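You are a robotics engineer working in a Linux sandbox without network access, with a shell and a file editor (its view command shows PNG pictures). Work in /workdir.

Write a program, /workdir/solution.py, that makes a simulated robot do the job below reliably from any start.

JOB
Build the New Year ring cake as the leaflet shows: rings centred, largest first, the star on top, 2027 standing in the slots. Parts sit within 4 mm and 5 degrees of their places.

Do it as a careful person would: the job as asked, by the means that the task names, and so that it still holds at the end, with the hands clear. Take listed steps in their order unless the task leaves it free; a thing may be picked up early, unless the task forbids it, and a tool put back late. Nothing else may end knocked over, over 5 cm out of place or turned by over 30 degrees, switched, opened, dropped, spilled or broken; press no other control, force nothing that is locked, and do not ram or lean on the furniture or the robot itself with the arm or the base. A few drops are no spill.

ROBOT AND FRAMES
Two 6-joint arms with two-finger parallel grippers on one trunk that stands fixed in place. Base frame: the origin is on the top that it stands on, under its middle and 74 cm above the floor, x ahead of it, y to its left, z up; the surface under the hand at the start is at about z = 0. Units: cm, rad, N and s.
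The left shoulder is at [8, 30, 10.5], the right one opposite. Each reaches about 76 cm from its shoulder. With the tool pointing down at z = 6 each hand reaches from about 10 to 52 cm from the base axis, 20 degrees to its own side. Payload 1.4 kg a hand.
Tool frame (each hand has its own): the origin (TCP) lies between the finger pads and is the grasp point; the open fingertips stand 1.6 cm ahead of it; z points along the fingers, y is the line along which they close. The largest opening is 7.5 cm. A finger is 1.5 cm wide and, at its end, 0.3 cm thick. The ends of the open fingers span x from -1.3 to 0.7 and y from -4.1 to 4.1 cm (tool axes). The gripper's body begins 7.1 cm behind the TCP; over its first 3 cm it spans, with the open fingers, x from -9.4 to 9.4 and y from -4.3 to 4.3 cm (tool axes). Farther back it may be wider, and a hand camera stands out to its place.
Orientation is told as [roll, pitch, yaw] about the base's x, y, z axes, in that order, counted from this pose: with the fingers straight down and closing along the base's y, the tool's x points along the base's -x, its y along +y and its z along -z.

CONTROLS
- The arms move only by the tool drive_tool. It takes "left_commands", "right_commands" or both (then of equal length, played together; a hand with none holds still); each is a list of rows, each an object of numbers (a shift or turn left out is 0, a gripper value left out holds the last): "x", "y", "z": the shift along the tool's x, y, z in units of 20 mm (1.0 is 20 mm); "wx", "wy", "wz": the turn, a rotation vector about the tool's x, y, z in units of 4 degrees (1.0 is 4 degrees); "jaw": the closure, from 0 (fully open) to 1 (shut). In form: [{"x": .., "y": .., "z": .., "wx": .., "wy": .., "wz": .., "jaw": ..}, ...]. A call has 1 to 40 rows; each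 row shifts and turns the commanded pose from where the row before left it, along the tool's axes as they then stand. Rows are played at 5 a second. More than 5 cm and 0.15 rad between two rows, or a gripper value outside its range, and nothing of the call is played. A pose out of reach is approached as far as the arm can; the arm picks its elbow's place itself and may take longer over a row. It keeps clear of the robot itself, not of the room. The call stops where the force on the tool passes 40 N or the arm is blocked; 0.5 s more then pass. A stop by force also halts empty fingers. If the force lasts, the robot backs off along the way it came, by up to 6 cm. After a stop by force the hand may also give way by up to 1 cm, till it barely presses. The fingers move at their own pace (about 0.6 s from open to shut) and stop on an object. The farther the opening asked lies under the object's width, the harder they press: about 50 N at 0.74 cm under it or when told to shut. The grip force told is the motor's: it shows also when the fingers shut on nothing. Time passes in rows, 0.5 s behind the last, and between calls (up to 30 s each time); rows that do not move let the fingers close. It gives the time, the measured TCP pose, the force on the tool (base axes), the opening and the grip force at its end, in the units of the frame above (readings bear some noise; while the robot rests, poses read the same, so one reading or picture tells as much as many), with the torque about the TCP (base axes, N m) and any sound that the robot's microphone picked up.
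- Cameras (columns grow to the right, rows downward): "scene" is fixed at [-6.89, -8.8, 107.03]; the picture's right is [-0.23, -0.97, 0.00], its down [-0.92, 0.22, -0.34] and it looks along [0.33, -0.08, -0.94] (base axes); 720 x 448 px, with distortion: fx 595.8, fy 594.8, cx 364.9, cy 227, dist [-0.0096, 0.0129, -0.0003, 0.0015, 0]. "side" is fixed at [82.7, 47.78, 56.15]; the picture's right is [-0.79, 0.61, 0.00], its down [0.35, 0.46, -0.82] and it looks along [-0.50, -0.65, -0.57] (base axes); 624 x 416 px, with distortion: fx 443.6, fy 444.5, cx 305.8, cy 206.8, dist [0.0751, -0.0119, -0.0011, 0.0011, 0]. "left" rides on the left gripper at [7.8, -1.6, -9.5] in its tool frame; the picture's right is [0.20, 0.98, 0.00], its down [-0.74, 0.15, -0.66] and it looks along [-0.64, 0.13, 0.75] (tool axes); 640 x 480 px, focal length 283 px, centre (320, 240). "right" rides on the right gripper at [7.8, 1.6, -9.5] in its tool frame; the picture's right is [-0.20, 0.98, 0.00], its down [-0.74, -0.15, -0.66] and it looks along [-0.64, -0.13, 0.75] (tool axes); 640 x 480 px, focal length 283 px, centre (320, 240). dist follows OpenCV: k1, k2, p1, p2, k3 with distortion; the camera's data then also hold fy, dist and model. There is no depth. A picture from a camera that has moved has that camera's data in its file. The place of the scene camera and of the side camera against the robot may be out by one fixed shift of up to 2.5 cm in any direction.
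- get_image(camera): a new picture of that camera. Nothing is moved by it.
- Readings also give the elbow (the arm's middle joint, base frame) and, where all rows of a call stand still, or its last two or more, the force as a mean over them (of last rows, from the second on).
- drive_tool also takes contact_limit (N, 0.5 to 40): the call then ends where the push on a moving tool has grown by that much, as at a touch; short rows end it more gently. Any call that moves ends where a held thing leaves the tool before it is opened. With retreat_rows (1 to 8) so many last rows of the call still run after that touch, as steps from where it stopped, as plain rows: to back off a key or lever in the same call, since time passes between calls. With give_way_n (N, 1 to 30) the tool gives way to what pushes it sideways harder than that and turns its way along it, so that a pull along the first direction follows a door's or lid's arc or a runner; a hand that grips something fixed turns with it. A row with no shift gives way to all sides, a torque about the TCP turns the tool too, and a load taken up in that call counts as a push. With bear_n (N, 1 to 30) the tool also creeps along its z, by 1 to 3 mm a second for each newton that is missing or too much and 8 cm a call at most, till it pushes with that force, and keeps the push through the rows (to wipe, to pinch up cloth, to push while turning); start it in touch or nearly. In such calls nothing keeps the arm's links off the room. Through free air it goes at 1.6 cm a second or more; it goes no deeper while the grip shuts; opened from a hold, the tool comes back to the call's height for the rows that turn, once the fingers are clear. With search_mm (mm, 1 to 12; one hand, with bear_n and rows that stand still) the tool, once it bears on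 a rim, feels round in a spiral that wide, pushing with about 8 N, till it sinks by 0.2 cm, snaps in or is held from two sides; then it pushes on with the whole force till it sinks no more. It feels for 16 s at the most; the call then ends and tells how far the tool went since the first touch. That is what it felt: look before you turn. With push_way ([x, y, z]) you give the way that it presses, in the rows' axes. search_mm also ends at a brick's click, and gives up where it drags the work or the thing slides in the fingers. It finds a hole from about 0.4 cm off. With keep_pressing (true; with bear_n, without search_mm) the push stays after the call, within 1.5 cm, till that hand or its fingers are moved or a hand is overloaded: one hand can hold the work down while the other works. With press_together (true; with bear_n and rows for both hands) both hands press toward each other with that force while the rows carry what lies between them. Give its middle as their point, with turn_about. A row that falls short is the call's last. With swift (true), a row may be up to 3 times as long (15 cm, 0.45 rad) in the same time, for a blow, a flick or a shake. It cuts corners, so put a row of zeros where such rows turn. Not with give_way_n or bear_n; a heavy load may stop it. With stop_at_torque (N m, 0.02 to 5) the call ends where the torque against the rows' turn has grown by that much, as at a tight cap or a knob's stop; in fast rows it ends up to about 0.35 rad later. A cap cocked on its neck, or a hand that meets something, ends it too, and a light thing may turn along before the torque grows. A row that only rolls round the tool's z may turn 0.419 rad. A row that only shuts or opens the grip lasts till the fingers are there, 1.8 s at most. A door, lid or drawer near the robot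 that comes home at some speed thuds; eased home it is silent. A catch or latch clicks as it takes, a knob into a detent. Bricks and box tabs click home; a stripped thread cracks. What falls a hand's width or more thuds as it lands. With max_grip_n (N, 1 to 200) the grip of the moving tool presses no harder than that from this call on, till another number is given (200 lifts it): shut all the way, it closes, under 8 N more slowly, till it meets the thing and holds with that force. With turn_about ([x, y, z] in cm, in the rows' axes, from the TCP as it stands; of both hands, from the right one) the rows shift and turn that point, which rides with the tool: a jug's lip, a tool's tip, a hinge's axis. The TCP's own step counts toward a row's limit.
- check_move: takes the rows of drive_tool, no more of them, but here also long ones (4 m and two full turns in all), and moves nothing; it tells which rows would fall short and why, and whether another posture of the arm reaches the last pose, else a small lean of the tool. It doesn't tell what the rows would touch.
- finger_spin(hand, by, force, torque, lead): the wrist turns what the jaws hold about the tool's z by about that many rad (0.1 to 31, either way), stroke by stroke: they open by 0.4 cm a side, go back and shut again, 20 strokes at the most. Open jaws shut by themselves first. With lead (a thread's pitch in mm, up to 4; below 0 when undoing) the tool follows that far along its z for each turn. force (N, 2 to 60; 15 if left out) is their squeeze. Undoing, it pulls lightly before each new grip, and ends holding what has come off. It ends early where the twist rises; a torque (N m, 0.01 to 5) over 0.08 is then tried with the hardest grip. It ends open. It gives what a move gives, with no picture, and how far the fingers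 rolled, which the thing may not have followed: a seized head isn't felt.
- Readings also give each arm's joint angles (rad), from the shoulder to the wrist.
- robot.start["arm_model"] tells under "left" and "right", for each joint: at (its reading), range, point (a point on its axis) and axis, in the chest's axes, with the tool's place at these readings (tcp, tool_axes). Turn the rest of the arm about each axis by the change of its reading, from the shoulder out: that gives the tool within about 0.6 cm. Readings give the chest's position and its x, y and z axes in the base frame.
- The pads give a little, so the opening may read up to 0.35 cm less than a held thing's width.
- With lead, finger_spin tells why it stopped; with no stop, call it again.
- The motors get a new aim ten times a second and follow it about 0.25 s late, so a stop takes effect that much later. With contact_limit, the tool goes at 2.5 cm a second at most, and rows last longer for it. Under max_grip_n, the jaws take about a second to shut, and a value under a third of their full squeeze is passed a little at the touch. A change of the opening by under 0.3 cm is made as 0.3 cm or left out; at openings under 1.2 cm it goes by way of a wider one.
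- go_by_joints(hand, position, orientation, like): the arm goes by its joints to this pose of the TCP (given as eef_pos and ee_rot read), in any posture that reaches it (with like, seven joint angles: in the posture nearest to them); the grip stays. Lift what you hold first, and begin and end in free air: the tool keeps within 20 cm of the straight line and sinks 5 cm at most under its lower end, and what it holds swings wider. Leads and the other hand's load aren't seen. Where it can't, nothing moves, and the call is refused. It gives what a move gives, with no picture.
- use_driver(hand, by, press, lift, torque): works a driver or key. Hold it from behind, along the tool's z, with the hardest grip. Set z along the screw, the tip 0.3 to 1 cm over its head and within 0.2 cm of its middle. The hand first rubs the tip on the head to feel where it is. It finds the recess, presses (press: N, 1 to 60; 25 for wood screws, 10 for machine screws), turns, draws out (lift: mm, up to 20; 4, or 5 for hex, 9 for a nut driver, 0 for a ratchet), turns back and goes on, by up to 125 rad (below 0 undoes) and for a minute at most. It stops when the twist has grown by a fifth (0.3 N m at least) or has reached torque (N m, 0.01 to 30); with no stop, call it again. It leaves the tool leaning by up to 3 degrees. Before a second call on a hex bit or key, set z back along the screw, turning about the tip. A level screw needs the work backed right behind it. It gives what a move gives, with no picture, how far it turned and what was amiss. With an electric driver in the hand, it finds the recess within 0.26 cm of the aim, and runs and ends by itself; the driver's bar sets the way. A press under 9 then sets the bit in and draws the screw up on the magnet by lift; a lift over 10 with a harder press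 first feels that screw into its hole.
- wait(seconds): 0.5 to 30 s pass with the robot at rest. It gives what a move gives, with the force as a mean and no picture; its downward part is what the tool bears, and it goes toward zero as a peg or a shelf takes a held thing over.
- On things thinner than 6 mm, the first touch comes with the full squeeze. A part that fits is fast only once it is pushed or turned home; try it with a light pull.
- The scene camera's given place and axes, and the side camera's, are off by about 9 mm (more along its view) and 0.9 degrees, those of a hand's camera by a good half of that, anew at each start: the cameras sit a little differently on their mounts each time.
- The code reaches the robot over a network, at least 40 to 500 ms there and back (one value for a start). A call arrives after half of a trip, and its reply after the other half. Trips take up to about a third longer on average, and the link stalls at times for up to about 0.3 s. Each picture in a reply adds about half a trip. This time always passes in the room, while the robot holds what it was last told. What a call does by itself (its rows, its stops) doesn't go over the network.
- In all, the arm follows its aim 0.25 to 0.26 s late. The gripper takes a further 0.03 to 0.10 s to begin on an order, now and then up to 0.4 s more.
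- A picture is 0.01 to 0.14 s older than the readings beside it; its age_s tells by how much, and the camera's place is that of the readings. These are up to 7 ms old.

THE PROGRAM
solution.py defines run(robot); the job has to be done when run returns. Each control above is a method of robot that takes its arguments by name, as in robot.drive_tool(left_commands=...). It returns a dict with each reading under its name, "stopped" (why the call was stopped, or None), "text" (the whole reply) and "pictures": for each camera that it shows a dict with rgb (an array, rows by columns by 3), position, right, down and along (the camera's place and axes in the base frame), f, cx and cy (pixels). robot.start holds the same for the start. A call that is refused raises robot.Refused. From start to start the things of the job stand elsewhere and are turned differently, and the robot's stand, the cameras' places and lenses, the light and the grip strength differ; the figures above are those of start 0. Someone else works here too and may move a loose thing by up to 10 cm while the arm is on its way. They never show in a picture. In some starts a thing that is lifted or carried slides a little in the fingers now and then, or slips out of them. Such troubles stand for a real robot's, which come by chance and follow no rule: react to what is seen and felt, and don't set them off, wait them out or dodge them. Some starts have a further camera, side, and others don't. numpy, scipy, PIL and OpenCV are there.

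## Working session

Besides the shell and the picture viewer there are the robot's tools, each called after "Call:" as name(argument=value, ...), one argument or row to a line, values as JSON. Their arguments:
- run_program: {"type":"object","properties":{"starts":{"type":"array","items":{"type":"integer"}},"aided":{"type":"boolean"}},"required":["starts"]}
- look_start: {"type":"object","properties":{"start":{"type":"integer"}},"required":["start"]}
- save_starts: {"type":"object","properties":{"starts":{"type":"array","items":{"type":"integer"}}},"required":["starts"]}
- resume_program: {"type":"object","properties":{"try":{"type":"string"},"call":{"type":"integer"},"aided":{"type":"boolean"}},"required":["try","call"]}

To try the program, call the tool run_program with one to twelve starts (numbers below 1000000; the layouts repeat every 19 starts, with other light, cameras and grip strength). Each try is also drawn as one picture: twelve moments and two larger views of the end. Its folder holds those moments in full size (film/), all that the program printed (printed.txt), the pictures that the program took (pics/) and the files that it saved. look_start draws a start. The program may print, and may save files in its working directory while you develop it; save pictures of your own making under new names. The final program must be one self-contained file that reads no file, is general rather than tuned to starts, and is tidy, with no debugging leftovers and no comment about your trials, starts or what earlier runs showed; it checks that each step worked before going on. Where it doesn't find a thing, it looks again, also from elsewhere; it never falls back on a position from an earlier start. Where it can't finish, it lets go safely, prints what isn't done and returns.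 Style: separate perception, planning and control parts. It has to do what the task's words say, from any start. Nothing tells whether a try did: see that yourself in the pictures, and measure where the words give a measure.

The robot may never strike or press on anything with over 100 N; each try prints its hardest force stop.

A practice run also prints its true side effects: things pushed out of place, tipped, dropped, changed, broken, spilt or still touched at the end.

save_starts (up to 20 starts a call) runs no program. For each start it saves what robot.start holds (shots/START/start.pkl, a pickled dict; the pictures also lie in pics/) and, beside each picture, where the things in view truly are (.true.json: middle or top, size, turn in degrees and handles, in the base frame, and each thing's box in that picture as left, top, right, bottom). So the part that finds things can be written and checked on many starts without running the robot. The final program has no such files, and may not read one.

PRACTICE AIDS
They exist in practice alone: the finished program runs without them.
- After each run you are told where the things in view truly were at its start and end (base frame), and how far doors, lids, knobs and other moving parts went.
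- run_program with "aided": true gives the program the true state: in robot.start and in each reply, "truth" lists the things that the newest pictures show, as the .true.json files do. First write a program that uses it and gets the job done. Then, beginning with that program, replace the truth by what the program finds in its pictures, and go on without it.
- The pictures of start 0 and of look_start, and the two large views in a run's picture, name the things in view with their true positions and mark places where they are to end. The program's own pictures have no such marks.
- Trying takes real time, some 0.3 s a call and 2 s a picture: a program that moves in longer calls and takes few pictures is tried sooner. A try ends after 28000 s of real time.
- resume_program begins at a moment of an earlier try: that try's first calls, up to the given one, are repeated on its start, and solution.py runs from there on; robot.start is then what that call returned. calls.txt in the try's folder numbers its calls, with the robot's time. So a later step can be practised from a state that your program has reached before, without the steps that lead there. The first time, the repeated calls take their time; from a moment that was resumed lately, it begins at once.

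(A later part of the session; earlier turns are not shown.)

```bash
cd /workdir; cat src/10_* src/20_* src/30_*
```

```text
"""Builds the New Year ring cake: ten rings, largest first, the star, then 2027.

Lengths are in cm and angles in rad. A pose is a 4 x 4 matrix; most functions also take
stacks of poses. The file has five parts: geometry, models, perception, planning, control.
"""
import itertools
from dataclasses import dataclass, field
from functools import cache, cached_property

import cv2
import numpy as np
from scipy.optimize import least_squares
from scipy.spatial import ConvexHull
from scipy.spatial.transform import Rotation

# ======================================================================================
# Geometry
# ======================================================================================

UP = np.array([0.0, 0.0, 1.0])
FINGERS_DOWN = np.diag([-1.0, 1.0, -1.0, 1.0])


def shift(x=0.0, y=0.0, z=0.0):
    x, y, z = np.broadcast_arrays(x, y, z)
    pose = np.tile(np.eye(4), x.shape + (1, 1))
    pose[..., :3, 3] = np.stack([x, y, z], -1)
    return pose


def turn(axis, angle):
    """The pose turned about the x, y or z axis."""
    i, j = {"x": (1, 2), "y": (2, 0), "z": (0, 1)}[axis]
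    pose = np.tile(np.eye(4), np.shape(angle) + (1, 1))
    pose[..., i, i] = pose[..., j, j] = np.cos(angle)
    pose[..., j, i] = np.sin(angle)
    pose[..., i, j] = -np.sin(angle)
    return pose


def upright(x, y, z=0.0, yaw=0.0):
    return shift(x, y, z) @ turn("z", yaw)


def from_step(step):
    """The pose for six numbers: a shift and a rotation vector."""
    step = np.array(step, float)
    pose = shift(step[..., 0], step[..., 1], step[..., 2])
    turned = Rotation.from_rotvec(step[..., 3:].reshape(-1, 3)).as_matrix()
    pose[..., :3, :3] = turned.reshape(step.shape[:-1] + (3, 3))
    return pose


def to_step(pose):
    vector = Rotation.from_matrix(pose[..., :3, :3].reshape(-1, 3, 3)).as_rotvec()
    return np.concatenate([pose[..., :3, 3], vector.reshape(pose.shape[:-2] + (3,))], -1)


def inverse(pose):
    result = np.zeros_like(pose)
    result[..., :3, :3] = np.swapaxes(pose[..., :3, :3], -1, -2)
    result[..., :3, 3:] = -result[..., :3, :3] @ pose[..., :3, 3:]
    result[..., 3, 3] = 1.0
    return result


def apply(pose, points):
    """One point or a list of points, taken from the pose's frame to the outer one."""
    points = np.asarray(points, float)
    if points.ndim == 1:
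        return pose[..., :3, :3] @ points + pose[..., :3, 3]
    return points @ np.swapaxes(pose[..., :3, :3], -1, -2) + pose[..., None, :3, 3]


def origin(pose):
    return pose[..., :3, 3]


def yaw_of(pose):
    return np.arctan2(pose[..., 1, 0], pose[..., 0, 0])


def tilt_of(pose):
    return np.arccos(np.clip(pose[..., 2, 2], -1.0, 1.0))


def levelled(pose, z):
    return upright(pose[0, 3], pose[1, 3], z, yaw_of(pose))


def length(vectors):
    return np.linalg.norm(vectors, axis=-1)


def unit(vectors):
    return vectors / (length(vectors)[..., None] + 1e-12)


def wrap(angle):
    return (angle + np.pi) % (2 * np.pi) - np.pi


def circle(count):
    angle = np.linspace(0, 2 * np.pi, count, endpoint=False)
    return np.stack([np.cos(angle), np.sin(angle), 0 * angle], -1)


def grid(*axes):
    """All combinations of the given values, one array for each axis."""
    return [values.ravel() for values in np.meshgrid(*axes, indexing="ij")]


def span(half, step):
    count = int(np.ceil(half / step - 1e-9))
    return np.arange(-count, count + 1) * step


def spots_about(middle, radius, step):
    offsets = np.stack(grid(span(radius, step), span(radius, step), (0.0,)), -1)
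    return middle + offsets[length(offsets) <= radius]


def between(start, goal, shares):
    """Poses on the straight way from start to goal."""
    return start @ from_step(np.outer(shares, to_step(inverse(start) @ goal)))


# ======================================================================================
# Models: the arm and its hand
# ======================================================================================

SHOULDER = (2.0, 10.5)
UPPER_ARM = 26.4
FOREARM = np.hypot(6.0, 24.5)
FOREARM_CRANK = np.arctan2(6.0, 24.5)
WRIST_LINK = 7.4
WRIST_TO_TOOL = turn("x", -np.pi / 2) @ shift(4.4, 0.0, 16.63)
JOINT_LOW = np.array([-2.58, -1.536, 0.035, -1.536, 0.035, -2.059])
JOINT_HIGH = np.array([2.58, 2.059, 3.054, 1.536, 3.107, 2.059])
FULL_OPENING = 7.5

# Corners of one finger in the tool frame; y counts from its pad.
FINGER = {
    "tip": (0.45, 0.07, 1.74), "nail": (0.60, 0.30, 1.66), "knee": (0.68, 0.75, -1.18),
    "shoulder": (0.68, 2.66, -5.70), "heel": (-0.65, -0.03, 1.37), "back": (-5.02, 0.22, -3.65),
    "root": (0.68, 0.0, -5.70), "far root": (-8.6, 0.0, -5.70), "far shoulder": (-8.6, 2.0, -5.70),
}


def nominal_mount(side):
    """The pose of a hand's camera in its tool frame."""
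    sign = 1.0 if side == "right" else -1.0
    mount = shift(7.8, 1.6 * sign, -9.45)
    mount[:3, :3] = Rotation.from_matrix([[-0.2028 * sign, -0.7382, -0.6433],
                                          [0.9792, -0.1530 * sign, -0.1332 * sign],
                                          [0.0, -0.6570, 0.7539]]).as_matrix()
    return mount


def link_frames(joints):
    """The frames of the six joints and of the tool, from the arm's foot."""
    q = np.moveaxis(np.asarray(joints, float), -1, 0)
    steps = [turn("z", q[0]),
             shift(SHOULDER[0], 0, SHOULDER[1]) @ turn("y", q[1]),
             shift(z=UPPER_ARM) @ turn("y", q[2] - FOREARM_CRANK),
             shift(z=FOREARM) @ turn("y", q[3] + FOREARM_CRANK),
             shift(z=WRIST_LINK) @ turn("x", q[4]),
             turn("y", q[5]),
             WRIST_TO_TOOL]
    return list(itertools.accumulate(steps, np.matmul))


def forward(joints):
    return link_frames(joints)[-1]


def backward(tool):
    """The joint angles for a tool pose (elbow up); NaN where it is out of reach."""
    wrist = tool @ inverse(WRIST_TO_TOOL)
    x, y, z = np.moveaxis(origin(wrist), -1, 0)
    azimuth = np.arctan2(y, x)
    axes = turn("z", -azimuth) @ wrist
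    pitch = np.arctan2(axes[..., 0, 1], axes[..., 2, 1]) % (2 * np.pi)
    swing = np.arccos(np.clip(axes[..., 1, 1], -1, 1))
    roll = np.arctan2(axes[..., 1, 0], -axes[..., 1, 2])
    out = np.hypot(x, y) - SHOULDER[0] - WRIST_LINK * np.sin(pitch)
    up = z - SHOULDER[1] - WRIST_LINK * np.cos(pitch)
    cosine = (out ** 2 + up ** 2 - UPPER_ARM ** 2 - FOREARM ** 2) / (2 * UPPER_ARM * FOREARM)
    bend = np.arccos(np.where(np.abs(cosine) < 1, cosine, np.nan))
    lift = np.arctan2(out, up) - np.arctan2(FOREARM * np.sin(bend),
                                            UPPER_ARM + FOREARM * np.cos(bend))
    elbow = bend + FOREARM_CRANK
    return np.stack([azimuth, lift, elbow, pitch - lift - elbow, swing, roll], -1)


def joint_margin(joints):
    """How far (rad) a posture is from a joint's stop or from the stretched elbow."""
    low = JOINT_LOW + np.array([0, 0, FOREARM_CRANK + 0.25, 0, 0.3, 0])
    high = JOINT_HIGH - np.array([0, 0, 0.15, 0, 0.3, 0])
    margin = np.minimum(joints - low, high - joints).min(-1)
    return np.where(np.isnan(margin), -1.0, margin)


def self_clearance(joints):
    """How far the hand is from where the robot would stop it for the arm's own shoulder."""
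    frames = link_frames(joints)
    spheres = np.array([(x, y, -5.5, 1.7) for x in (-7.8, -4.3, -0.9) for y in (-3.4, 0.0, 3.4)]
                       + [(8.4, y, -10.1, 0.7) for y in (-1.7, 1.7)]
                       + [(3.5, 0, -10.5, 1.7), (-1.3, 0, -12.0, 4.0), (-4.4, 0, -17.0, 4.5)])
    centres = apply(inverse(frames[1]) @ frames[6], spheres[:, :3])
    upper_arm = np.hypot(length(centres[..., :2]), np.minimum(centres[..., 2], 0)) - 4.2
    return (np.minimum(length(centres) - 6.4, upper_arm) - spheres[:, 3]).min(-1)


def gravity_torques(joints):
    """The torque (N m) that the arm's own weight puts on each joint."""
    frames = link_frames(joints)
    places = [origin(frame) for frame in frames]
    weights = [(1, 13.7, (places[1] + places[2]) / 2), (2, 9.8, (places[2] + places[3]) / 2),
               (3, 3.9, places[4]), (5, 7.8, apply(frames[6], (-3.0, 0.0, -11.0)))]
    torques = np.zeros(np.shape(joints))
    for joint, axis in enumerate((2, 1, 1, 1, 0, 1)):
        moment = sum(np.cross(centre - places[joint], -UP) * weight / 100
                     for link, weight, centre in weights if link >= joint)
        torques[..., joint] = (moment * frames[joint][..., :3, axis]).sum(-1)
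    return torques


class Calibration:
    """Maps an arm's joint readings to where its tool and camera truly are.

    The unknowns are the foot's place, joint offsets, sag and play under gravity, and the
    camera's mount. They are fitted to camera poses that were measured on the cake board.
    """

    SPREAD = np.r_[[2.0] * 2, [0.05] * 6, [0.004] * 6, [0.006] * 6, [0.03] * 3, [0.003] * 3]

    def __init__(self, foot, mount):
        self.foot = foot
        self.seen_mount = mount
        self.values = np.zeros(len(self.SPREAD))
        self.sightings = []

    def _parts(self, values=None):
        values = self.values if values is None else values
        return np.split(values, [2, 8, 14, 20])

    def _error(self, torques, values=None):
        _, offset, sag, play, _ = self._parts(values)
        return offset + sag * torques + play * np.tanh(torques / 0.05)

    def base(self, values=None):
        return self.foot @ shift(*self._parts(values)[0])

    def mount(self, values=None):
        return self.seen_mount @ from_step(self._parts(values)[4])

    def true_joints(self, readings):
        return readings + self._error(gravity_torques(readings))

    def readings(self, true_joints):
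        readings = true_joints - self._parts()[1]
        return true_joints - self._error(gravity_torques(readings))

    def tool(self, readings):
        return self.base() @ forward(self.true_joints(readings))

    def camera(self, readings):
        return self.tool(readings) @ self.mount()

    def learn(self, readings, camera, landmark, covariance):
        """Adds a measured camera pose; the covariance is that of the landmark's pose."""
        covariance = covariance + np.diag([0.03] * 3 + [0.001] * 3) ** 2
        weight = np.linalg.cholesky(np.linalg.inv(covariance)).T
        self.sightings.append((readings, gravity_torques(readings), camera, landmark, weight))
        self.fit()

    def fit(self):
        readings, torques, cameras, landmarks, weights = map(np.array, zip(*self.sightings))
        measured = inverse(landmarks) @ cameras

        def misfit(values):
            tools = self.base(values) @ forward(readings + self._error(torques, values))
            steps = to_step(measured @ inverse(tools @ self.mount(values)) @ landmarks)
            return np.r_[(weights @ steps[..., None]).ravel(), values / self.SPREAD]

        self.values = least_squares(misfit, self.values, x_scale=self.SPREAD, loss="soft_l1",
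                                    f_scale=2.0, max_nfev=15).x


# ======================================================================================
# Models: the cake
# ======================================================================================

BOARD_HALF = (12.5, 11.0)
BOARD_TOP = 1.0
DISC_RADIUS = 8.7
DISC_AHEAD = 2.5
DISC_TOP = 1.2
SLOT_AHEAD = -10.25
SLOT_SIDEWAYS = (7.52, 2.51, -2.51, -7.52)
SLOT_FLOOR = 1.2
RAIL_TOP = 1.9
TRAY_TOP = 0.4
RACK_FLOOR = 0.8
RING_COUNT = 10
RING_WALL = 1.5
RING_HEIGHT = 1.4
LEVEL_LEVER = 3.8
PEG_LENGTH = 1.0
YEAR = "2027"


def headings(count, *poses):
    """The poses, each turned to so many directions."""
    turns = turn("z", np.linspace(-np.pi, np.pi, count, endpoint=False))
    return np.concatenate([turns @ pose for pose in poses])


@dataclass
class Grip:
    """A way to hold a part. The fingers close level on the pinch, along its y.

    play lists the angles by which they may tip the part as they close.
    """

    pinch: np.ndarray
    width: float
    opening: float
    below: float
    pitches: np.ndarray
    cost: float = 0.0
    play: tuple = (0.0,)

    @cached_property
    def poses(self):
        """Tool poses in the part's frame whose fingers end so far below the pinch."""
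        corners = np.array([FINGER[name] for name in ("knee", "nail", "tip", "heel", "back")])
        poses = []
        for leaning in turn("y", self.pitches) @ FINGERS_DOWN:
            x, _, z = apply(leaning, corners).T
            lowest = z.argmin()
            edges = [np.interp(z[lowest] + self.below, z[side], x[side])
                     for side in (np.s_[lowest::-1], np.s_[lowest:])]
            poses.append(shift(-np.mean(edges), 0, -z[lowest] - self.below) @ leaning)
        return np.concatenate([self.pinch @ turn("z", yaw) @ poses for yaw in (0.0, np.pi)])


class Part:
    """A part of the cake. Its frame lies under its middle, with z up and x away from its face.

    stances lists the ways in which it may be found on a level surface.
    """

    symmetries = np.eye(4)[None]
    lift = 2.5
    squeeze = 12.0
    squash = 1.0
    swing = 0.0
    aim = 0.3

    def __init__(self, name):
        self.name = name
        self.pose = None
        self.lost = True
        self.moves = 0
        self.nudges = 0

    def usable_grips(self):
        return self.grips if tilt_of(self.pose) < 0.35 else [self.lying_grip()]

    def grip_from_above(self, point, across, width, below):
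        """A grip at this point of the part as it lies, closing along the given line."""
        pinch = shift(*point)
        ahead = unit(np.cross(across, self.pose[2, :3]))
        pinch[:3, :3] = np.transpose([ahead, across, np.cross(ahead, across)])
        return Grip(pinch, width, width + 1.5, below, span(0.8, 0.1))

    def body(self, pose):
        """Spheres (x, y, z, radius) that enclose the part."""
        return np.c_[apply(pose, self.spheres[:, :3]), self.spheres[:, 3]]

    def distance(self, pose, other):
        """How unlike two poses of the part are: in cm, with a turn counted by its reach."""
        steps = to_step(inverse(pose @ self.symmetries) @ other)
        return (length(apply(pose, self.centre) - apply(other, self.centre))
                + self.radius * length(steps[:, 3:]).min())

    def clashes(self, pose, other):
        """Whether the part, at this pose, would be in the same space as the other."""
        apart = length(self.body(pose)[:, None, :3] - other.body(other.pose)[:, :3])
        return (apart.min(1) < 1.0).mean() > 0.3

    def columns(self, pose):
        """Upright columns (x, y, radius, top) that enclose the part."""
        return [(x, y, radius, z + radius) for x, y, z, radius in self.body(pose)]

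    def offset(self, board):
        """How far the part is from its place: sideways, upward and by its turn."""
        steps = to_step(inverse(self.goal(board) @ self.symmetries) @ self.pose)
        aside = length(apply(self.pose, self.centre) - apply(self.goal(board), self.centre)
                       - steps[0, 2] * UP)
        return aside, abs(steps[0, 2]), length(steps[:, 3:]).min()


class Ring(Part):
    """A soft ring. It bears so little squeeze that a large one, held by its wall, would sag
    out of the fingers; so that is swung up about its far side and carried hanging."""

    symmetries = headings(24, np.eye(4))
    centre = RING_HEIGHT / 2 * UP
    squash = 0.88
    aim = 0.2

    def __init__(self, level):
        self.level = level
        self.radius = 8.0 - 0.6 * level
        super().__init__(f"the {2 * self.radius:.1f} cm ring")
        self.middle = self.radius - RING_WALL / 2
        self.waves = 26 - 2 * level
        by_wall = 2 * self.radius > FULL_OPENING - 1.0
        self.lever = self.middle if by_wall else 0.0
        self.squeeze = 7.5 if by_wall else 3.5
        self.swing = min(np.arccos(LEVEL_LEVER ** 2 / max(self.lever, LEVEL_LEVER) ** 2), 1.15)
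        crest = circle(int(6 * self.middle)) * self.middle + self.centre
        self.spheres = np.c_[crest, np.full(len(crest), 0.8)]
        self.stances = np.concatenate([np.eye(4)[None]] + [
            headings(8, shift(z=self.radius * np.sin(tilt)) @ turn("x", tilt))
            for tilt in (0.25, 0.55)])
        width, opening = (RING_WALL, 3.0) if by_wall else (2 * self.radius, FULL_OPENING)
        self.grips = [Grip(shift(0, -self.lever, 0.6), width, opening, 0.45,
                           np.arange(-0.7, 0.25, 0.1))]

    def goal(self, board):
        return board @ shift(DISC_AHEAD, 0, DISC_TOP + self.level * RING_HEIGHT)

    def usable_grips(self):
        return self.grips

    def far_side(self, squash):
        return (self.middle + self.lever) * squash - self.lever

    def swung(self, shares, squash=squash):
        pivot = shift(0, self.far_side(squash) + 0.4, 0.15)
        return pivot @ turn("x", -self.swing * np.asarray(shares)) @ inverse(pivot)

    def columns(self, pose):
        x, y, z = origin(pose)
        return [(x, y, self.radius, z + RING_HEIGHT + self.radius * np.sin(tilt_of(pose)))]

    def offset(self, board):
        return *super().offset(board)[:2], tilt_of(self.pose)


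class Star(Part):
    symmetries = headings(2, np.eye(4))
    stances = headings(20, np.eye(4), *(shift(z=1.5) @ turn("y", 1.7) @ upright(0, 0, -3.0, roll)
                                        for roll in np.arange(4) * np.pi / 4))
    spheres = np.array([(0, 0, 0.9, 0.9), (0, 0, 1.7, 1.5), (0, 0, 4.6, 2.3)])
    centre = 3.4 * UP
    radius = 2.3
    seat_depth = PEG_LENGTH
    grips = [Grip(shift(z=5.3), 4.3, 6.4, 1.0, np.arange(-1.0, 0.65, 0.1)),
             Grip(upright(0, 0, 4.7, np.pi / 2), 0.7, 3.0, 1.1, np.arange(-0.8, 0.65, 0.1), 1.0)]

    def __init__(self):
        super().__init__("the star")

    def lying_grip(self):
        return self.grip_from_above(1.65 * UP, unit(np.cross(UP, self.pose[2, :3])), 3.4, 0.6)

    def goal(self, board):
        return board @ shift(DISC_AHEAD, 0, DISC_TOP + RING_COUNT * RING_HEIGHT - PEG_LENGTH)


class Figure(Part):
    spheres = np.array([(0, y, z, 0.6) for y in (-1.15, 0, 1.15) for z in (0.6, 3.0, 5.2)])
    stances = headings(24, np.eye(4), *(shift(z=0.4) @ turn("y", tilt) @ shift(z=-2.9)
                                        for tilt in (np.pi / 2, -np.pi / 2)))
    centre = 2.9 * UP
    radius = 1.8
    lift = 1.7
    seat_depth = RAIL_TOP - SLOT_FLOOR
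    # For each digit: the height of its widest place, the middle of that and the width.
    WIDEST = {"0": (3.5, 0.0, 3.3), "2": (4.35, 0.06, 3.15), "7": (5.4, 0.0, 3.38)}

    def __init__(self, digit, slot):
        super().__init__(f"a figure {digit}")
        self.digit = digit
        self.slot = slot
        height, middle, width = self.WIDEST[digit]
        pitches = np.arange(-0.8, 0.65, 0.1)
        self.grips = [Grip(upright(0, 0, 5.35, np.pi / 2), 0.8, 2.6, 0.95, pitches,
                           play=(0.0, -0.06, 0.06, -0.12, 0.12)),
                      Grip(shift(0, middle, height), width, width + 1.3, 0.9, pitches, 1.5)]

    def lying_grip(self):
        height, middle, width = self.WIDEST[self.digit]
        return self.grip_from_above((0, middle, height), np.array([0.0, 1.0, 0.0]), width, 0.3)

    def goal(self, board):
        return board @ shift(SLOT_AHEAD, SLOT_SIDEWAYS[self.slot], SLOT_FLOOR)
```

```bash
cd /workdir; cat src/40_* src/42_* src/44_*
```

```text
# ======================================================================================
# Perception: pictures and the fitting of outlines
# ======================================================================================

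DOUGH_HUE = np.array([0.34, 0.62])


def blurred(image, sigma=0.7):
    return cv2.GaussianBlur(image.astype(np.float32), (0, 0), sigma)


class View:
    """A picture, its camera's pose in the world and the pixels that the hand hides."""

    def __init__(self, picture, pose):
        self.rgb = picture["rgb"].astype(np.float32)
        self.pose = pose
        self.focal = np.array([picture["f"], picture.get("fy", picture["f"])])
        self.centre = np.array([picture["cx"], picture["cy"]]) - 0.5
        self.distortion = picture.get("dist", [0.0, 0.0])
        self.hidden = np.ones(self.rgb.shape[:2], np.uint8)
        self.hidden[4:-4, 4:-4] = 0

    @property
    def eye(self):
        return origin(self.pose)

    @cached_property
    def colour(self):
        return blurred(self.rgb, 0.5)

    @cached_property
    def warmth(self):
        """Red against blue, free of shading: high on cake and gold, low on slate and trays."""
        red, blue = self.rgb[..., 0], self.rgb[..., 2]
        return blurred((red - blue) / (red + blue + 20))

    @cached_property
    def slate(self):
        """1 on what is dark and cold."""
        return np.clip(1.5 - self.warmth / 0.06, 0, 1) * np.clip(3.5 - self.brightness / 0.2, 0, 1)

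    @cached_property
    def glow(self):
        """Red less blue in linear light, in which a blurred edge keeps its place."""
        linear = (self.rgb / 255) ** 2.2
        return blurred(linear[..., 0] - linear[..., 2])

    @cached_property
    def hue(self):
        """Red against green and green against blue, as logarithms."""
        levels = np.log(blurred(self.rgb) + 6)
        return levels[..., :2] - levels[..., 1:]

    @cached_property
    def levels(self):
        return np.log(blurred(self.rgb, 0.6) + 25)

    @cached_property
    def dough(self):
        """About 1 on the rings, half that on gold and wood, and 0 on grey and in deep shade."""
        tint = np.clip((self.hue / DOUGH_HUE).min(2), 0, 1.2)
        lit = np.percentile(self.brightness[tint >= np.percentile(tint, 90)], 70)
        return tint * np.clip(2 * self.brightness / lit - 0.5, 0, 1)

    @cached_property
    def blue(self):
        return np.log(blurred(self.rgb[..., 2], 0.6) + 20)

    @cached_property
    def cocoa(self):
        """High on what is dark and reddish."""
        return self.hue @ np.float32([0.8, -0.3]) - 0.4 * np.log(blurred(self.rgb[..., 1]) + 20)

    @cached_property
    def golden(self):
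        return self.hue[..., 1] - 0.5 * self.hue[..., 0]

    @cached_property
    def icing(self):
        """High on and near thin white lines."""
        lines = cv2.morphologyEx(self.blue, cv2.MORPH_TOPHAT, np.ones((7, 7), np.uint8))
        return blurred(np.clip(lines / 0.3, 0, 1), 2.0)

    @cached_property
    def brightness(self):
        return blurred(self.rgb.max(2) / 255, 0.6)

    @cached_property
    def edge_maps(self):
        """For eight directions, how clearly an edge across them is near: finely and roughly."""
        slopes = np.stack([cv2.Sobel(self.levels, -1, *order) / 4 for order in ((1, 0), (0, 1))], -1)
        size = length(slopes.reshape(*slopes.shape[:2], 6)) + 1e-6
        alignments = length(np.swapaxes(slopes @ np.float32(circle(16)[:8, :2].T), 2, 3))
        edges = (alignments / size[..., None]) ** 8 * np.clip(size / 0.15 - 0.4, 0, 1)[..., None]
        maps = np.array([blurred(cv2.dilate(edges, np.ones((width, width))), 0.5 * width + 0.5)
                         for width in (1, 3)])
        return maps - 0.7 * maps.mean(-1, keepdims=True)

    def edge_match(self, pixels, normals, roughly):
        directions = np.round(np.arctan2(normals[:, 1], normals[:, 0]) * 8 / np.pi).astype(int) % 8
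        return self.edge_maps[int(roughly)][(*self.indices(pixels), directions)]

    def pixels(self, points):
        local = apply(inverse(self.pose), points)
        flat = local[..., :2] / np.maximum(local[..., 2:], 0.5)
        if self.distortion[0]:
            square = np.minimum((flat ** 2).sum(-1, keepdims=True), 1.5)
            flat = flat * (1 + self.distortion[0] * square + self.distortion[1] * square ** 2)
        return flat * self.focal + self.centre

    def indices(self, pixels):
        rows, columns = self.hidden.shape
        return (np.clip(pixels[..., 1] + 0.5, 0, rows - 1).astype(int),
                np.clip(pixels[..., 0] + 0.5, 0, columns - 1).astype(int))

    def nearest(self, image, pixels):
        return image[self.indices(pixels)]

    def sample(self, image, pixels):
        return cv2.remap(image, pixels.astype(np.float32), None, cv2.INTER_LINEAR,
                         borderMode=cv2.BORDER_REPLICATE)

    def shows(self, pixels):
        return self.nearest(self.hidden, pixels) == 0

    def hide(self, points, border=3):
        """Marks the pixels that a convex body with these corners covers."""
        hull = cv2.convexHull(np.clip(self.pixels(points), -3000, 3000).round().astype(np.int32))
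        cv2.fillPoly(self.hidden, [hull], 1)
        cv2.polylines(self.hidden, [hull], True, 1, 2 * border + 1)

    def hide_hand(self, tool, opening):
        for sign, names in itertools.product((-1, 1), (
                ("tip", "nail", "knee", "heel", "back"),
                ("knee", "shoulder", "back", "root", "far root", "far shoulder"))):
            corners = np.array([FINGER[name] for name in names])
            self.hide(apply(tool, (corners + (0, opening / 2, 0)) * (1, sign, 1)))
        self.hide(apply(tool, np.stack(grid((-8.8, 0.0), (-6.5, 6.5), (-12.0, -5.4)), -1)))


@dataclass
class Outline:
    """Points on a thing's edges, the edges' directions, the way inward and each edge's kind."""

    points: np.ndarray
    along: np.ndarray
    inward: np.ndarray
    kind: np.ndarray = 0

    def __post_init__(self):
        self.kind = np.broadcast_to(self.kind, len(self.points))

    @staticmethod
    def line(start, end, inward, count, trim=0.1, kind=0):
        start, end = np.array(start, float), np.array(end, float)
        shares = trim + (1 - 2 * trim) * (np.arange(count) + 0.5) / count
        return Outline(start + np.outer(shares, end - start),
                       np.tile(unit(end - start), (count, 1)), np.tile(inward, (count, 1)), kind)

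    @staticmethod
    def join(pieces):
        return Outline(*map(np.concatenate, zip(*(vars(piece).values() for piece in pieces))))

    def __getitem__(self, chosen):
        return Outline(*(values[chosen] for values in vars(self).values()))

    def thinned(self, count):
        return self[np.linspace(0, len(self.points) - 1, min(count, len(self.points))).astype(int)]

    def seen_in(self, view, pose):
        """The pixels of the points, and unit normals there that point inward."""
        pixels = view.pixels(apply(pose, self.points))
        along = unit(view.pixels(apply(pose, self.points + 0.01 * self.along)) - pixels)
        inward = view.pixels(apply(pose, self.points + 0.01 * self.inward)) - pixels
        normals = along[:, ::-1] * (1, -1)
        return pixels, normals * np.where((normals * inward).sum(1) < 0, -1, 1)[:, None]


def outline_in(view, model, pose):
    """What the view shows of a model's outline."""
    outline = model.outline(apply(np.linalg.inv(pose), view.eye))
    return outline[view.shows(view.pixels(apply(pose, outline.points)))]


@dataclass
class Fit:
    """A measured pose, and how many of the outline's visible points bear it out."""

    pose: np.ndarray
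    values: np.ndarray
    covariance: np.ndarray = None
    count: int = 0
    share: float = 0.0
    support: float = 0.0

    @property
    def sound(self):
        return self.share > 0.55 and self.count > 25


def scan(view, image, pixels, normals, reach, margin):
    """The image along each normal, in half pixels, out to reach and a margin more."""
    offsets = np.arange(-reach - margin, reach + margin + 0.01, 0.5)
    return view.sample(image, pixels[:, None] + normals[:, None] * offsets[:, None])


def find_peaks(values):
    """For each scan, the offset (px) of its peak from its middle, and the peak's height."""
    best = values.argmax(1)
    inner = np.clip(best, 1, values.shape[1] - 2)
    before, peak, after = (values[np.arange(len(best)), inner + k] for k in (-1, 0, 1))
    fraction = np.clip(0.5 * (before - after) / np.minimum(before - 2 * peak + after, -1e-9), -1, 1)
    return (inner + fraction - (values.shape[1] - 1) / 2) / 2, np.where(best == inner, peak, 0.0)


def find_steps(view, image, pixels, normals, reach):
    profile = scan(view, image, pixels, normals, reach, 1)
    return find_peaks(profile[:, 4:] - profile[:, :-4])


def centred(view, pixels, normals, offsets):
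    """The offsets, moved to where the colour is half way between the edge's two sides."""
    colours = scan(view, view.colour, pixels + normals * offsets[:, None], normals, 2, 0)
    colours = colours - colours[:, :1]
    shares = (colours * colours[:, -1:]).sum(-1) / ((colours[:, -1:] ** 2).sum(-1) + 1e-6)
    return offsets + 2 - np.trapezoid(np.clip(shares, 0, 1), dx=0.5)


def around(pose):
    return lambda values: pose @ from_step(values)


def fit_outline(view, model, place, spread, reaches, values=None):
    """Moves a model till its outline lies on the picture's edges.

    place gives the model's pose for some values, which are expected within spread of zero.
    reaches are the distances (px) within which edges are sought, round by round.
    """
    spread = np.asarray(spread, float)
    values = np.zeros(len(spread)) if values is None else values
    stiffness = np.diag(spread ** -2)
    for reach in reaches:
        pose = place(values)
        outline = outline_in(view, model, pose)
        if len(outline.points) < 8:
            return Fit(pose, values)
        pixels, normals = outline.seen_in(view, pose)
        offsets, found = model.edges(view, pose, outline, pixels, normals, reach)
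        targets = pixels + normals * offsets[:, None]
        scale = max(model.roughness, reach / 5)
        for _ in range(4):
            poses = place(values + 1e-4 * np.eye(len(values) + 1, len(values), -1))
            errors = ((targets - view.pixels(apply(poses, outline.points))) * normals).sum(-1)
            error, slope = errors[0], (errors[0] - errors[1:]) / 1e-4
            weighted = slope * found / (1 + (error / scale) ** 2) / (2 * scale) ** 2
            information = weighted @ slope.T + stiffness
            values = values + np.linalg.solve(information, weighted @ error - stiffness @ values)
    agreeing = found & (np.abs(error) < 2 * model.roughness)
    closeness = found / (1 + (error / model.roughness / 1.5) ** 2)
    return Fit(place(values), values, np.linalg.inv(information), agreeing.sum(), agreeing.mean(),
               closeness.sum() * closeness.mean())


def search(view, model, place, spread, leads=1):
    """The values within spread for which the model scores best, by ever narrower draws
    about each of the best first ones."""
    def draw(best, share, count):
        outline = model.outline(apply(np.linalg.inv(place(best[0])), view.eye))
        outline = outline.thinned(130)
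        drawn = best[np.arange(count) % len(best)]
        drawn = np.vstack([best, drawn + random.normal(size=drawn.shape) * spread * share])
        return drawn[np.argsort(-model.score(view, outline, place(drawn)))]

    random = np.random.default_rng(0)
    first = draw(np.zeros((1, len(spread))), 1.0, 2000)
    return [draw(draw(first[lead:4 * leads:leads], 0.35, 600)[:8], 0.12, 400)[0]
            for lead in range(leads)]


def best_of(fits):
    return max(fits, key=lambda fit: fit.support)


def mean_shown(view, pixels, values):
    """The mean over the points in view; at least half of all points count."""
    shown = view.shows(pixels)
    return (values * shown).sum(-1) / np.maximum(shown.sum(-1), 0.5 * shown.shape[-1] + 1e-9)


def contrast(view, image, outline, poses, depth, limits=(-np.inf, np.inf)):
    """For each pose, the mean rise of the image across the outline."""
    inner, outer = (view.pixels(apply(poses, outline.points + sign * depth * outline.inward))
                    for sign in (1, -1))
    rise = np.clip(view.nearest(image, inner) - view.nearest(image, outer), *limits)
    return mean_shown(view, inner, rise * view.shows(outer))


# ======================================================================================
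# Perception: the fingers and the board
# ======================================================================================

WORKPLACE = np.array([30.0, 0.0, 0.0])
REACH = 85.0


class FingerModel:
    """The silhouettes of both open fingers in the tool frame."""

    roughness = 0.4
    EDGES = (("tip", "nail", 2, (0, 0, 1)), ("nail", "knee", 8, (0, 1, 0)),
             ("knee", "shoulder", 16, (0, 1, 0)), ("tip", "heel", 5, (0, -1, 0)),
             ("heel", "back", 16, (0, -1, 0)))

    def __init__(self, opening):
        self.opening = opening

    def outline(self, eye):
        pieces = []
        for sign, (start, end, count, outward) in itertools.product((-1, 1), self.EDGES):
            ends = (np.array([FINGER[start], FINGER[end]]) + (0, self.opening / 2, 0))
            pieces.append(Outline.line(*ends * (1, sign, 1), np.multiply(outward, (1, sign, 1)),
                                       count))
        return Outline.join(pieces)

    def edges(self, view, pose, outline, pixels, normals, reach):
        offsets, size = find_steps(view, view.brightness, pixels, normals, reach)
        return offsets, size > 0.05


def measure_mount(pictures, side, opening):
    """The camera's pose in the tool frame, from the fingers as it sees them in every picture."""
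    blend = dict(pictures[0], rgb=np.mean([picture["rgb"] for picture in pictures], 0))
    view = View(blend, nominal_mount(side))
    model = FingerModel(opening)
    shifts = shift(*grid(span(1.8, 0.15), span(1.8, 0.15), span(1.8, 0.3)))
    scores = contrast(view, np.minimum(view.brightness, 0.55), model.outline(None), shifts, 0.15)
    fit = fit_outline(view, model, from_step, [1.0] * 3 + [0.008] * 3, (6, 4, 3, 2, 2),
                      to_step(shifts[scores.argmax()]))
    return inverse(fit.pose) @ view.pose, fit.share


class BoardModel:
    """The slate board with its gold disc, and with so many rings hiding a part of it."""

    roughness = 0.35

    def __init__(self, rings=0):
        self.levels = np.arange(rings)
        spots = np.stack(grid(np.arange(-8.0, 12.0), np.arange(-10.0, 11.0, 2.0), (BOARD_TOP,)), -1)
        self.slate = spots[np.hypot(spots[:, 0] - DISC_AHEAD, spots[:, 1]) > DISC_RADIUS + 0.8]

    def in_sight(self, eye, points):
        heights = DISC_TOP + (self.levels + 0.6) * RING_HEIGHT
        shares = (heights[:, None] - points[:, 2]) / (eye[2] - points[:, 2])
        crossings = points + shares[..., None] * (eye - points) - (DISC_AHEAD, 0, 0)
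        return (length(crossings[..., :2]) > 8.3 - 0.6 * self.levels[:, None]).all(0)

    def outline(self, eye):
        radial = circle(120)
        pieces = [Outline(radial * DISC_RADIUS + (DISC_AHEAD, 0, BOARD_TOP + 0.08),
                          np.cross(UP, radial), -radial)]
        for outward in circle(4):
            middle = outward * (*BOARD_HALF, 0)
            half = np.cross(UP, outward) * (*BOARD_HALF, 0)
            if (eye - middle) @ outward < 0:
                middle = middle + BOARD_TOP * UP
            else:
                middle = middle + (BOARD_TOP - 0.87) * UP
            pieces.append(Outline.line(middle - half, middle + half, outward, 40, 0.02))
        outline = Outline.join(pieces)
        return outline[self.in_sight(eye, outline.points)]

    def edges(self, view, pose, outline, pixels, normals, reach):
        image, least = (view.glow, 0.025) if reach < 5 else (view.warmth, 0.05)
        offsets, size = find_steps(view, image, pixels, normals, reach)
        return offsets, size > least

    def score(self, view, outline, poses):
        eye = apply(inverse(poses[0]), view.eye)
        slate = view.pixels(apply(poses, self.slate[self.in_sight(eye, self.slate)]))
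        return (mean_shown(view, slate, view.nearest(view.slate, slate))
                - contrast(view, view.slate, outline, poses, 0.8))


def measure_board(view, board, rings, shift_doubt, turn_doubt):
    """The board's pose as a view has it whose own pose is in so much doubt."""
    def place(values):
        return view.pose @ from_step(values) @ inverse(view.pose) @ board

    model, spread = BoardModel(rings), np.repeat([shift_doubt, turn_doubt], 3)
    if shift_doubt < 0.5:
        return fit_outline(view, model, place, spread, (5, 3, 2))
    return fit_outline(view, model, around(place(*search(view, model, place, spread))),
                       [3.0] * 3 + [0.1] * 3, (12, 8, 4, 3, 2))


def find_board(view):
    """The board's pose as a fixed camera has it, or None."""
    model, spots = BoardModel(), spots_about(WORKPLACE, REACH, 1.0)
    radial = circle(24)
    disc = Outline(radial * DISC_RADIUS + BOARD_TOP * UP, np.cross(UP, radial), -radial)
    poses = shift(*spots.T)
    scores = (contrast(view, view.golden, disc, poses, 1.0, (-0.5, 0.5))
              - contrast(view, view.slate, disc, poses, 1.0))
    poses = poses[scores.argmax()] @ headings(90, shift(-DISC_AHEAD))
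    board = poses[model.score(view, model.outline(100 * UP), poses).argmax()]
    fit = fit_outline(view, model, around(board), [2.0, 2.0, 3.0, 0.015, 0.015, 0.1],
                      (8, 6, 4, 3, 2, 2))
    return fit.pose if fit.sound else None


def fit_calibration(foot, side, shots, opening, board, rings):
    """An arm's calibration from joint readings with pictures of the board, or None."""
    def sighting(shot, doubt):
        readings, picture = shot
        view = View(picture, calibration.camera(readings))
        view.hide_hand(calibration.tool(readings), opening)
        return view, measure_board(view, board, rings, doubt, doubt / 30)

    mount, share = measure_mount([picture for _, picture in shots], side, opening)
    calibration = Calibration(foot, mount)
    for shot in sorted(shots, key=lambda shot: -sighting(shot, 2.0)[1].count):
        view, fit = sighting(shot, 1.0 if calibration.sightings else 2.0)
        if fit.share > 0.7 and fit.count > 60:
            calibration.learn(shot[0], board @ inverse(fit.pose) @ view.pose, board, fit.covariance)
    return calibration if share > 0.4 and len(calibration.sightings) >= 5 else None


# ======================================================================================
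# Perception: rings
# ======================================================================================

SILHOUETTE, ICING = 0, 1


def likeness(hues, hue):
    """1 for the given hue, falling to 0 for others."""
    return np.exp(-0.5 * (((hues - hue) / (0.11, 0.2)) ** 2).sum(-1))


class RingModel:
    """The inner and outer silhouette of a ring, and the wave of icing round its outside."""

    roughness = 0.6
    SECTION = np.array([(-0.15, 0.0), (-0.01, 0.2), (0.0, 0.8), (-0.45, 1.4),
                        (-1.18, 1.4), (-1.52, 0.82), (-1.5, 0.22), (-1.32, 0.0)])
    WAVE = np.array([(0.01, 0.28), (0.06, 0.47), (0.01, 0.83), (-0.2, 1.21), (-0.33, 1.35)])

    def __init__(self, ring):
        self.radius = ring.radius
        self.middle = ring.middle
        self.waves = ring.waves
        self.radial = circle(int(30 + 9 * ring.radius))
        self.crest = self.radial * ring.middle + RING_HEIGHT * UP

    def silhouette(self, eye):
        section = self.SECTION + (self.radius, 0)
        radius, height = section.T
        bearing = np.arctan2(radius - (self.radial @ eye)[:, None], eye[2] - height)
        pieces = []
        for sign in (1, -1):
            touched = section[(sign * bearing).argmax(1)]
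            points = self.radial * touched[:, :1] + UP * touched[:, 1:]
            along = unit(np.roll(points, -1, 0) - np.roll(points, 1, 0))
            slope = sign * (sign * bearing).max(1)[:, None]
            inward = -sign * (self.radial * np.cos(slope) + UP * np.sin(slope))
            pieces.append(Outline(points, along, inward, SILHOUETTE))
        return Outline.join(pieces)

    def icing(self, eye):
        radial = circle(8 * self.waves)
        offset, height = np.tile(self.WAVE[[2, 3, 4, 3, 2, 1, 0, 1]].T, self.waves)
        corners = radial * (self.radius + offset)[:, None] + np.outer(height, UP)
        points = (corners + np.roll(corners, -1, 0)) / 2
        along = unit(np.roll(corners, -1, 0) - corners)
        outward = unit(points - radial * self.middle - 0.6 * UP)
        wave = Outline(points, along, np.cross(along, outward), ICING)
        return wave[(outward * unit(eye - points)).sum(1) > 0.25]

    def outline(self, eye):
        outline = Outline.join([self.silhouette(eye), self.icing(eye)])
        rays = outline.points + np.multiply.outer(np.arange(0.8, 2 * self.radius, 0.5),
                                                  unit(eye - outline.points))
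        covered = np.hypot(length(rays[..., :2]) - self.middle, rays[..., 2] - 0.68) < 0.64
        return outline[~covered.any(0)]

    def edges(self, view, pose, outline, pixels, normals, reach):
        crest = view.pixels(apply(pose, self.crest))
        hues = view.nearest(view.hue, crest)[view.shows(crest)]
        hues = np.vstack([hues[likeness(hues, DOUGH_HUE) > 0.2], DOUGH_HUE])
        dough = np.sqrt(likeness(scan(view, view.hue, pixels, normals, reach, 1),
                                 np.median(hues, 0)))
        levels = scan(view, view.levels, pixels, normals, reach, 1)
        offsets, rise = find_peaks(0.5 * (dough[:, 4:] - dough[:, :-4])
                                   + length(levels[:, 4:] - levels[:, :-4]))
        blue = scan(view, view.blue, pixels, normals, reach, 3)
        lines, height = find_peaks(blue[:, 6:-6] - np.maximum(blue[:, :-12], blue[:, 12:]))
        icing = outline.kind == ICING
        return np.where(icing, lines, offsets), np.where(icing, height > 0.12, rise > 0.15)

    def score(self, view, outline, poses, depth=0.25):
        icing = view.pixels(apply(poses, outline.points[outline.kind == ICING]))
        rim = outline[outline.kind == SILHOUETTE]
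        return (0.7 * contrast(view, view.dough, rim, poses, depth + 0.05)
                + contrast(view, view.levels[..., 0], rim, poses, depth, (0.0, 0.8))
                + 0.4 * mean_shown(view, icing, view.nearest(view.icing, icing)))

    def seek(self, view, place, spread):
        """Fits the ring where it is expected and where a search finds it, and takes the
        best fit. The last value turns its icing."""
        def fit(values):
            scores = self.score(view, outline_in(view, self, place(values)), place(values + turns))
            return fit_outline(view, self, place, np.r_[spread[:-1], 10.0], (8, 5, 3, 2),
                               values + turns[scores.argmax()])

        turns = np.outer(np.arange(16) * np.pi / 8 / self.waves, np.eye(len(spread))[-1])
        found = search(view, self, place, np.r_[spread[:-1], np.pi / self.waves], 3)
        return best_of(map(fit, [0 * spread, *found]))
```

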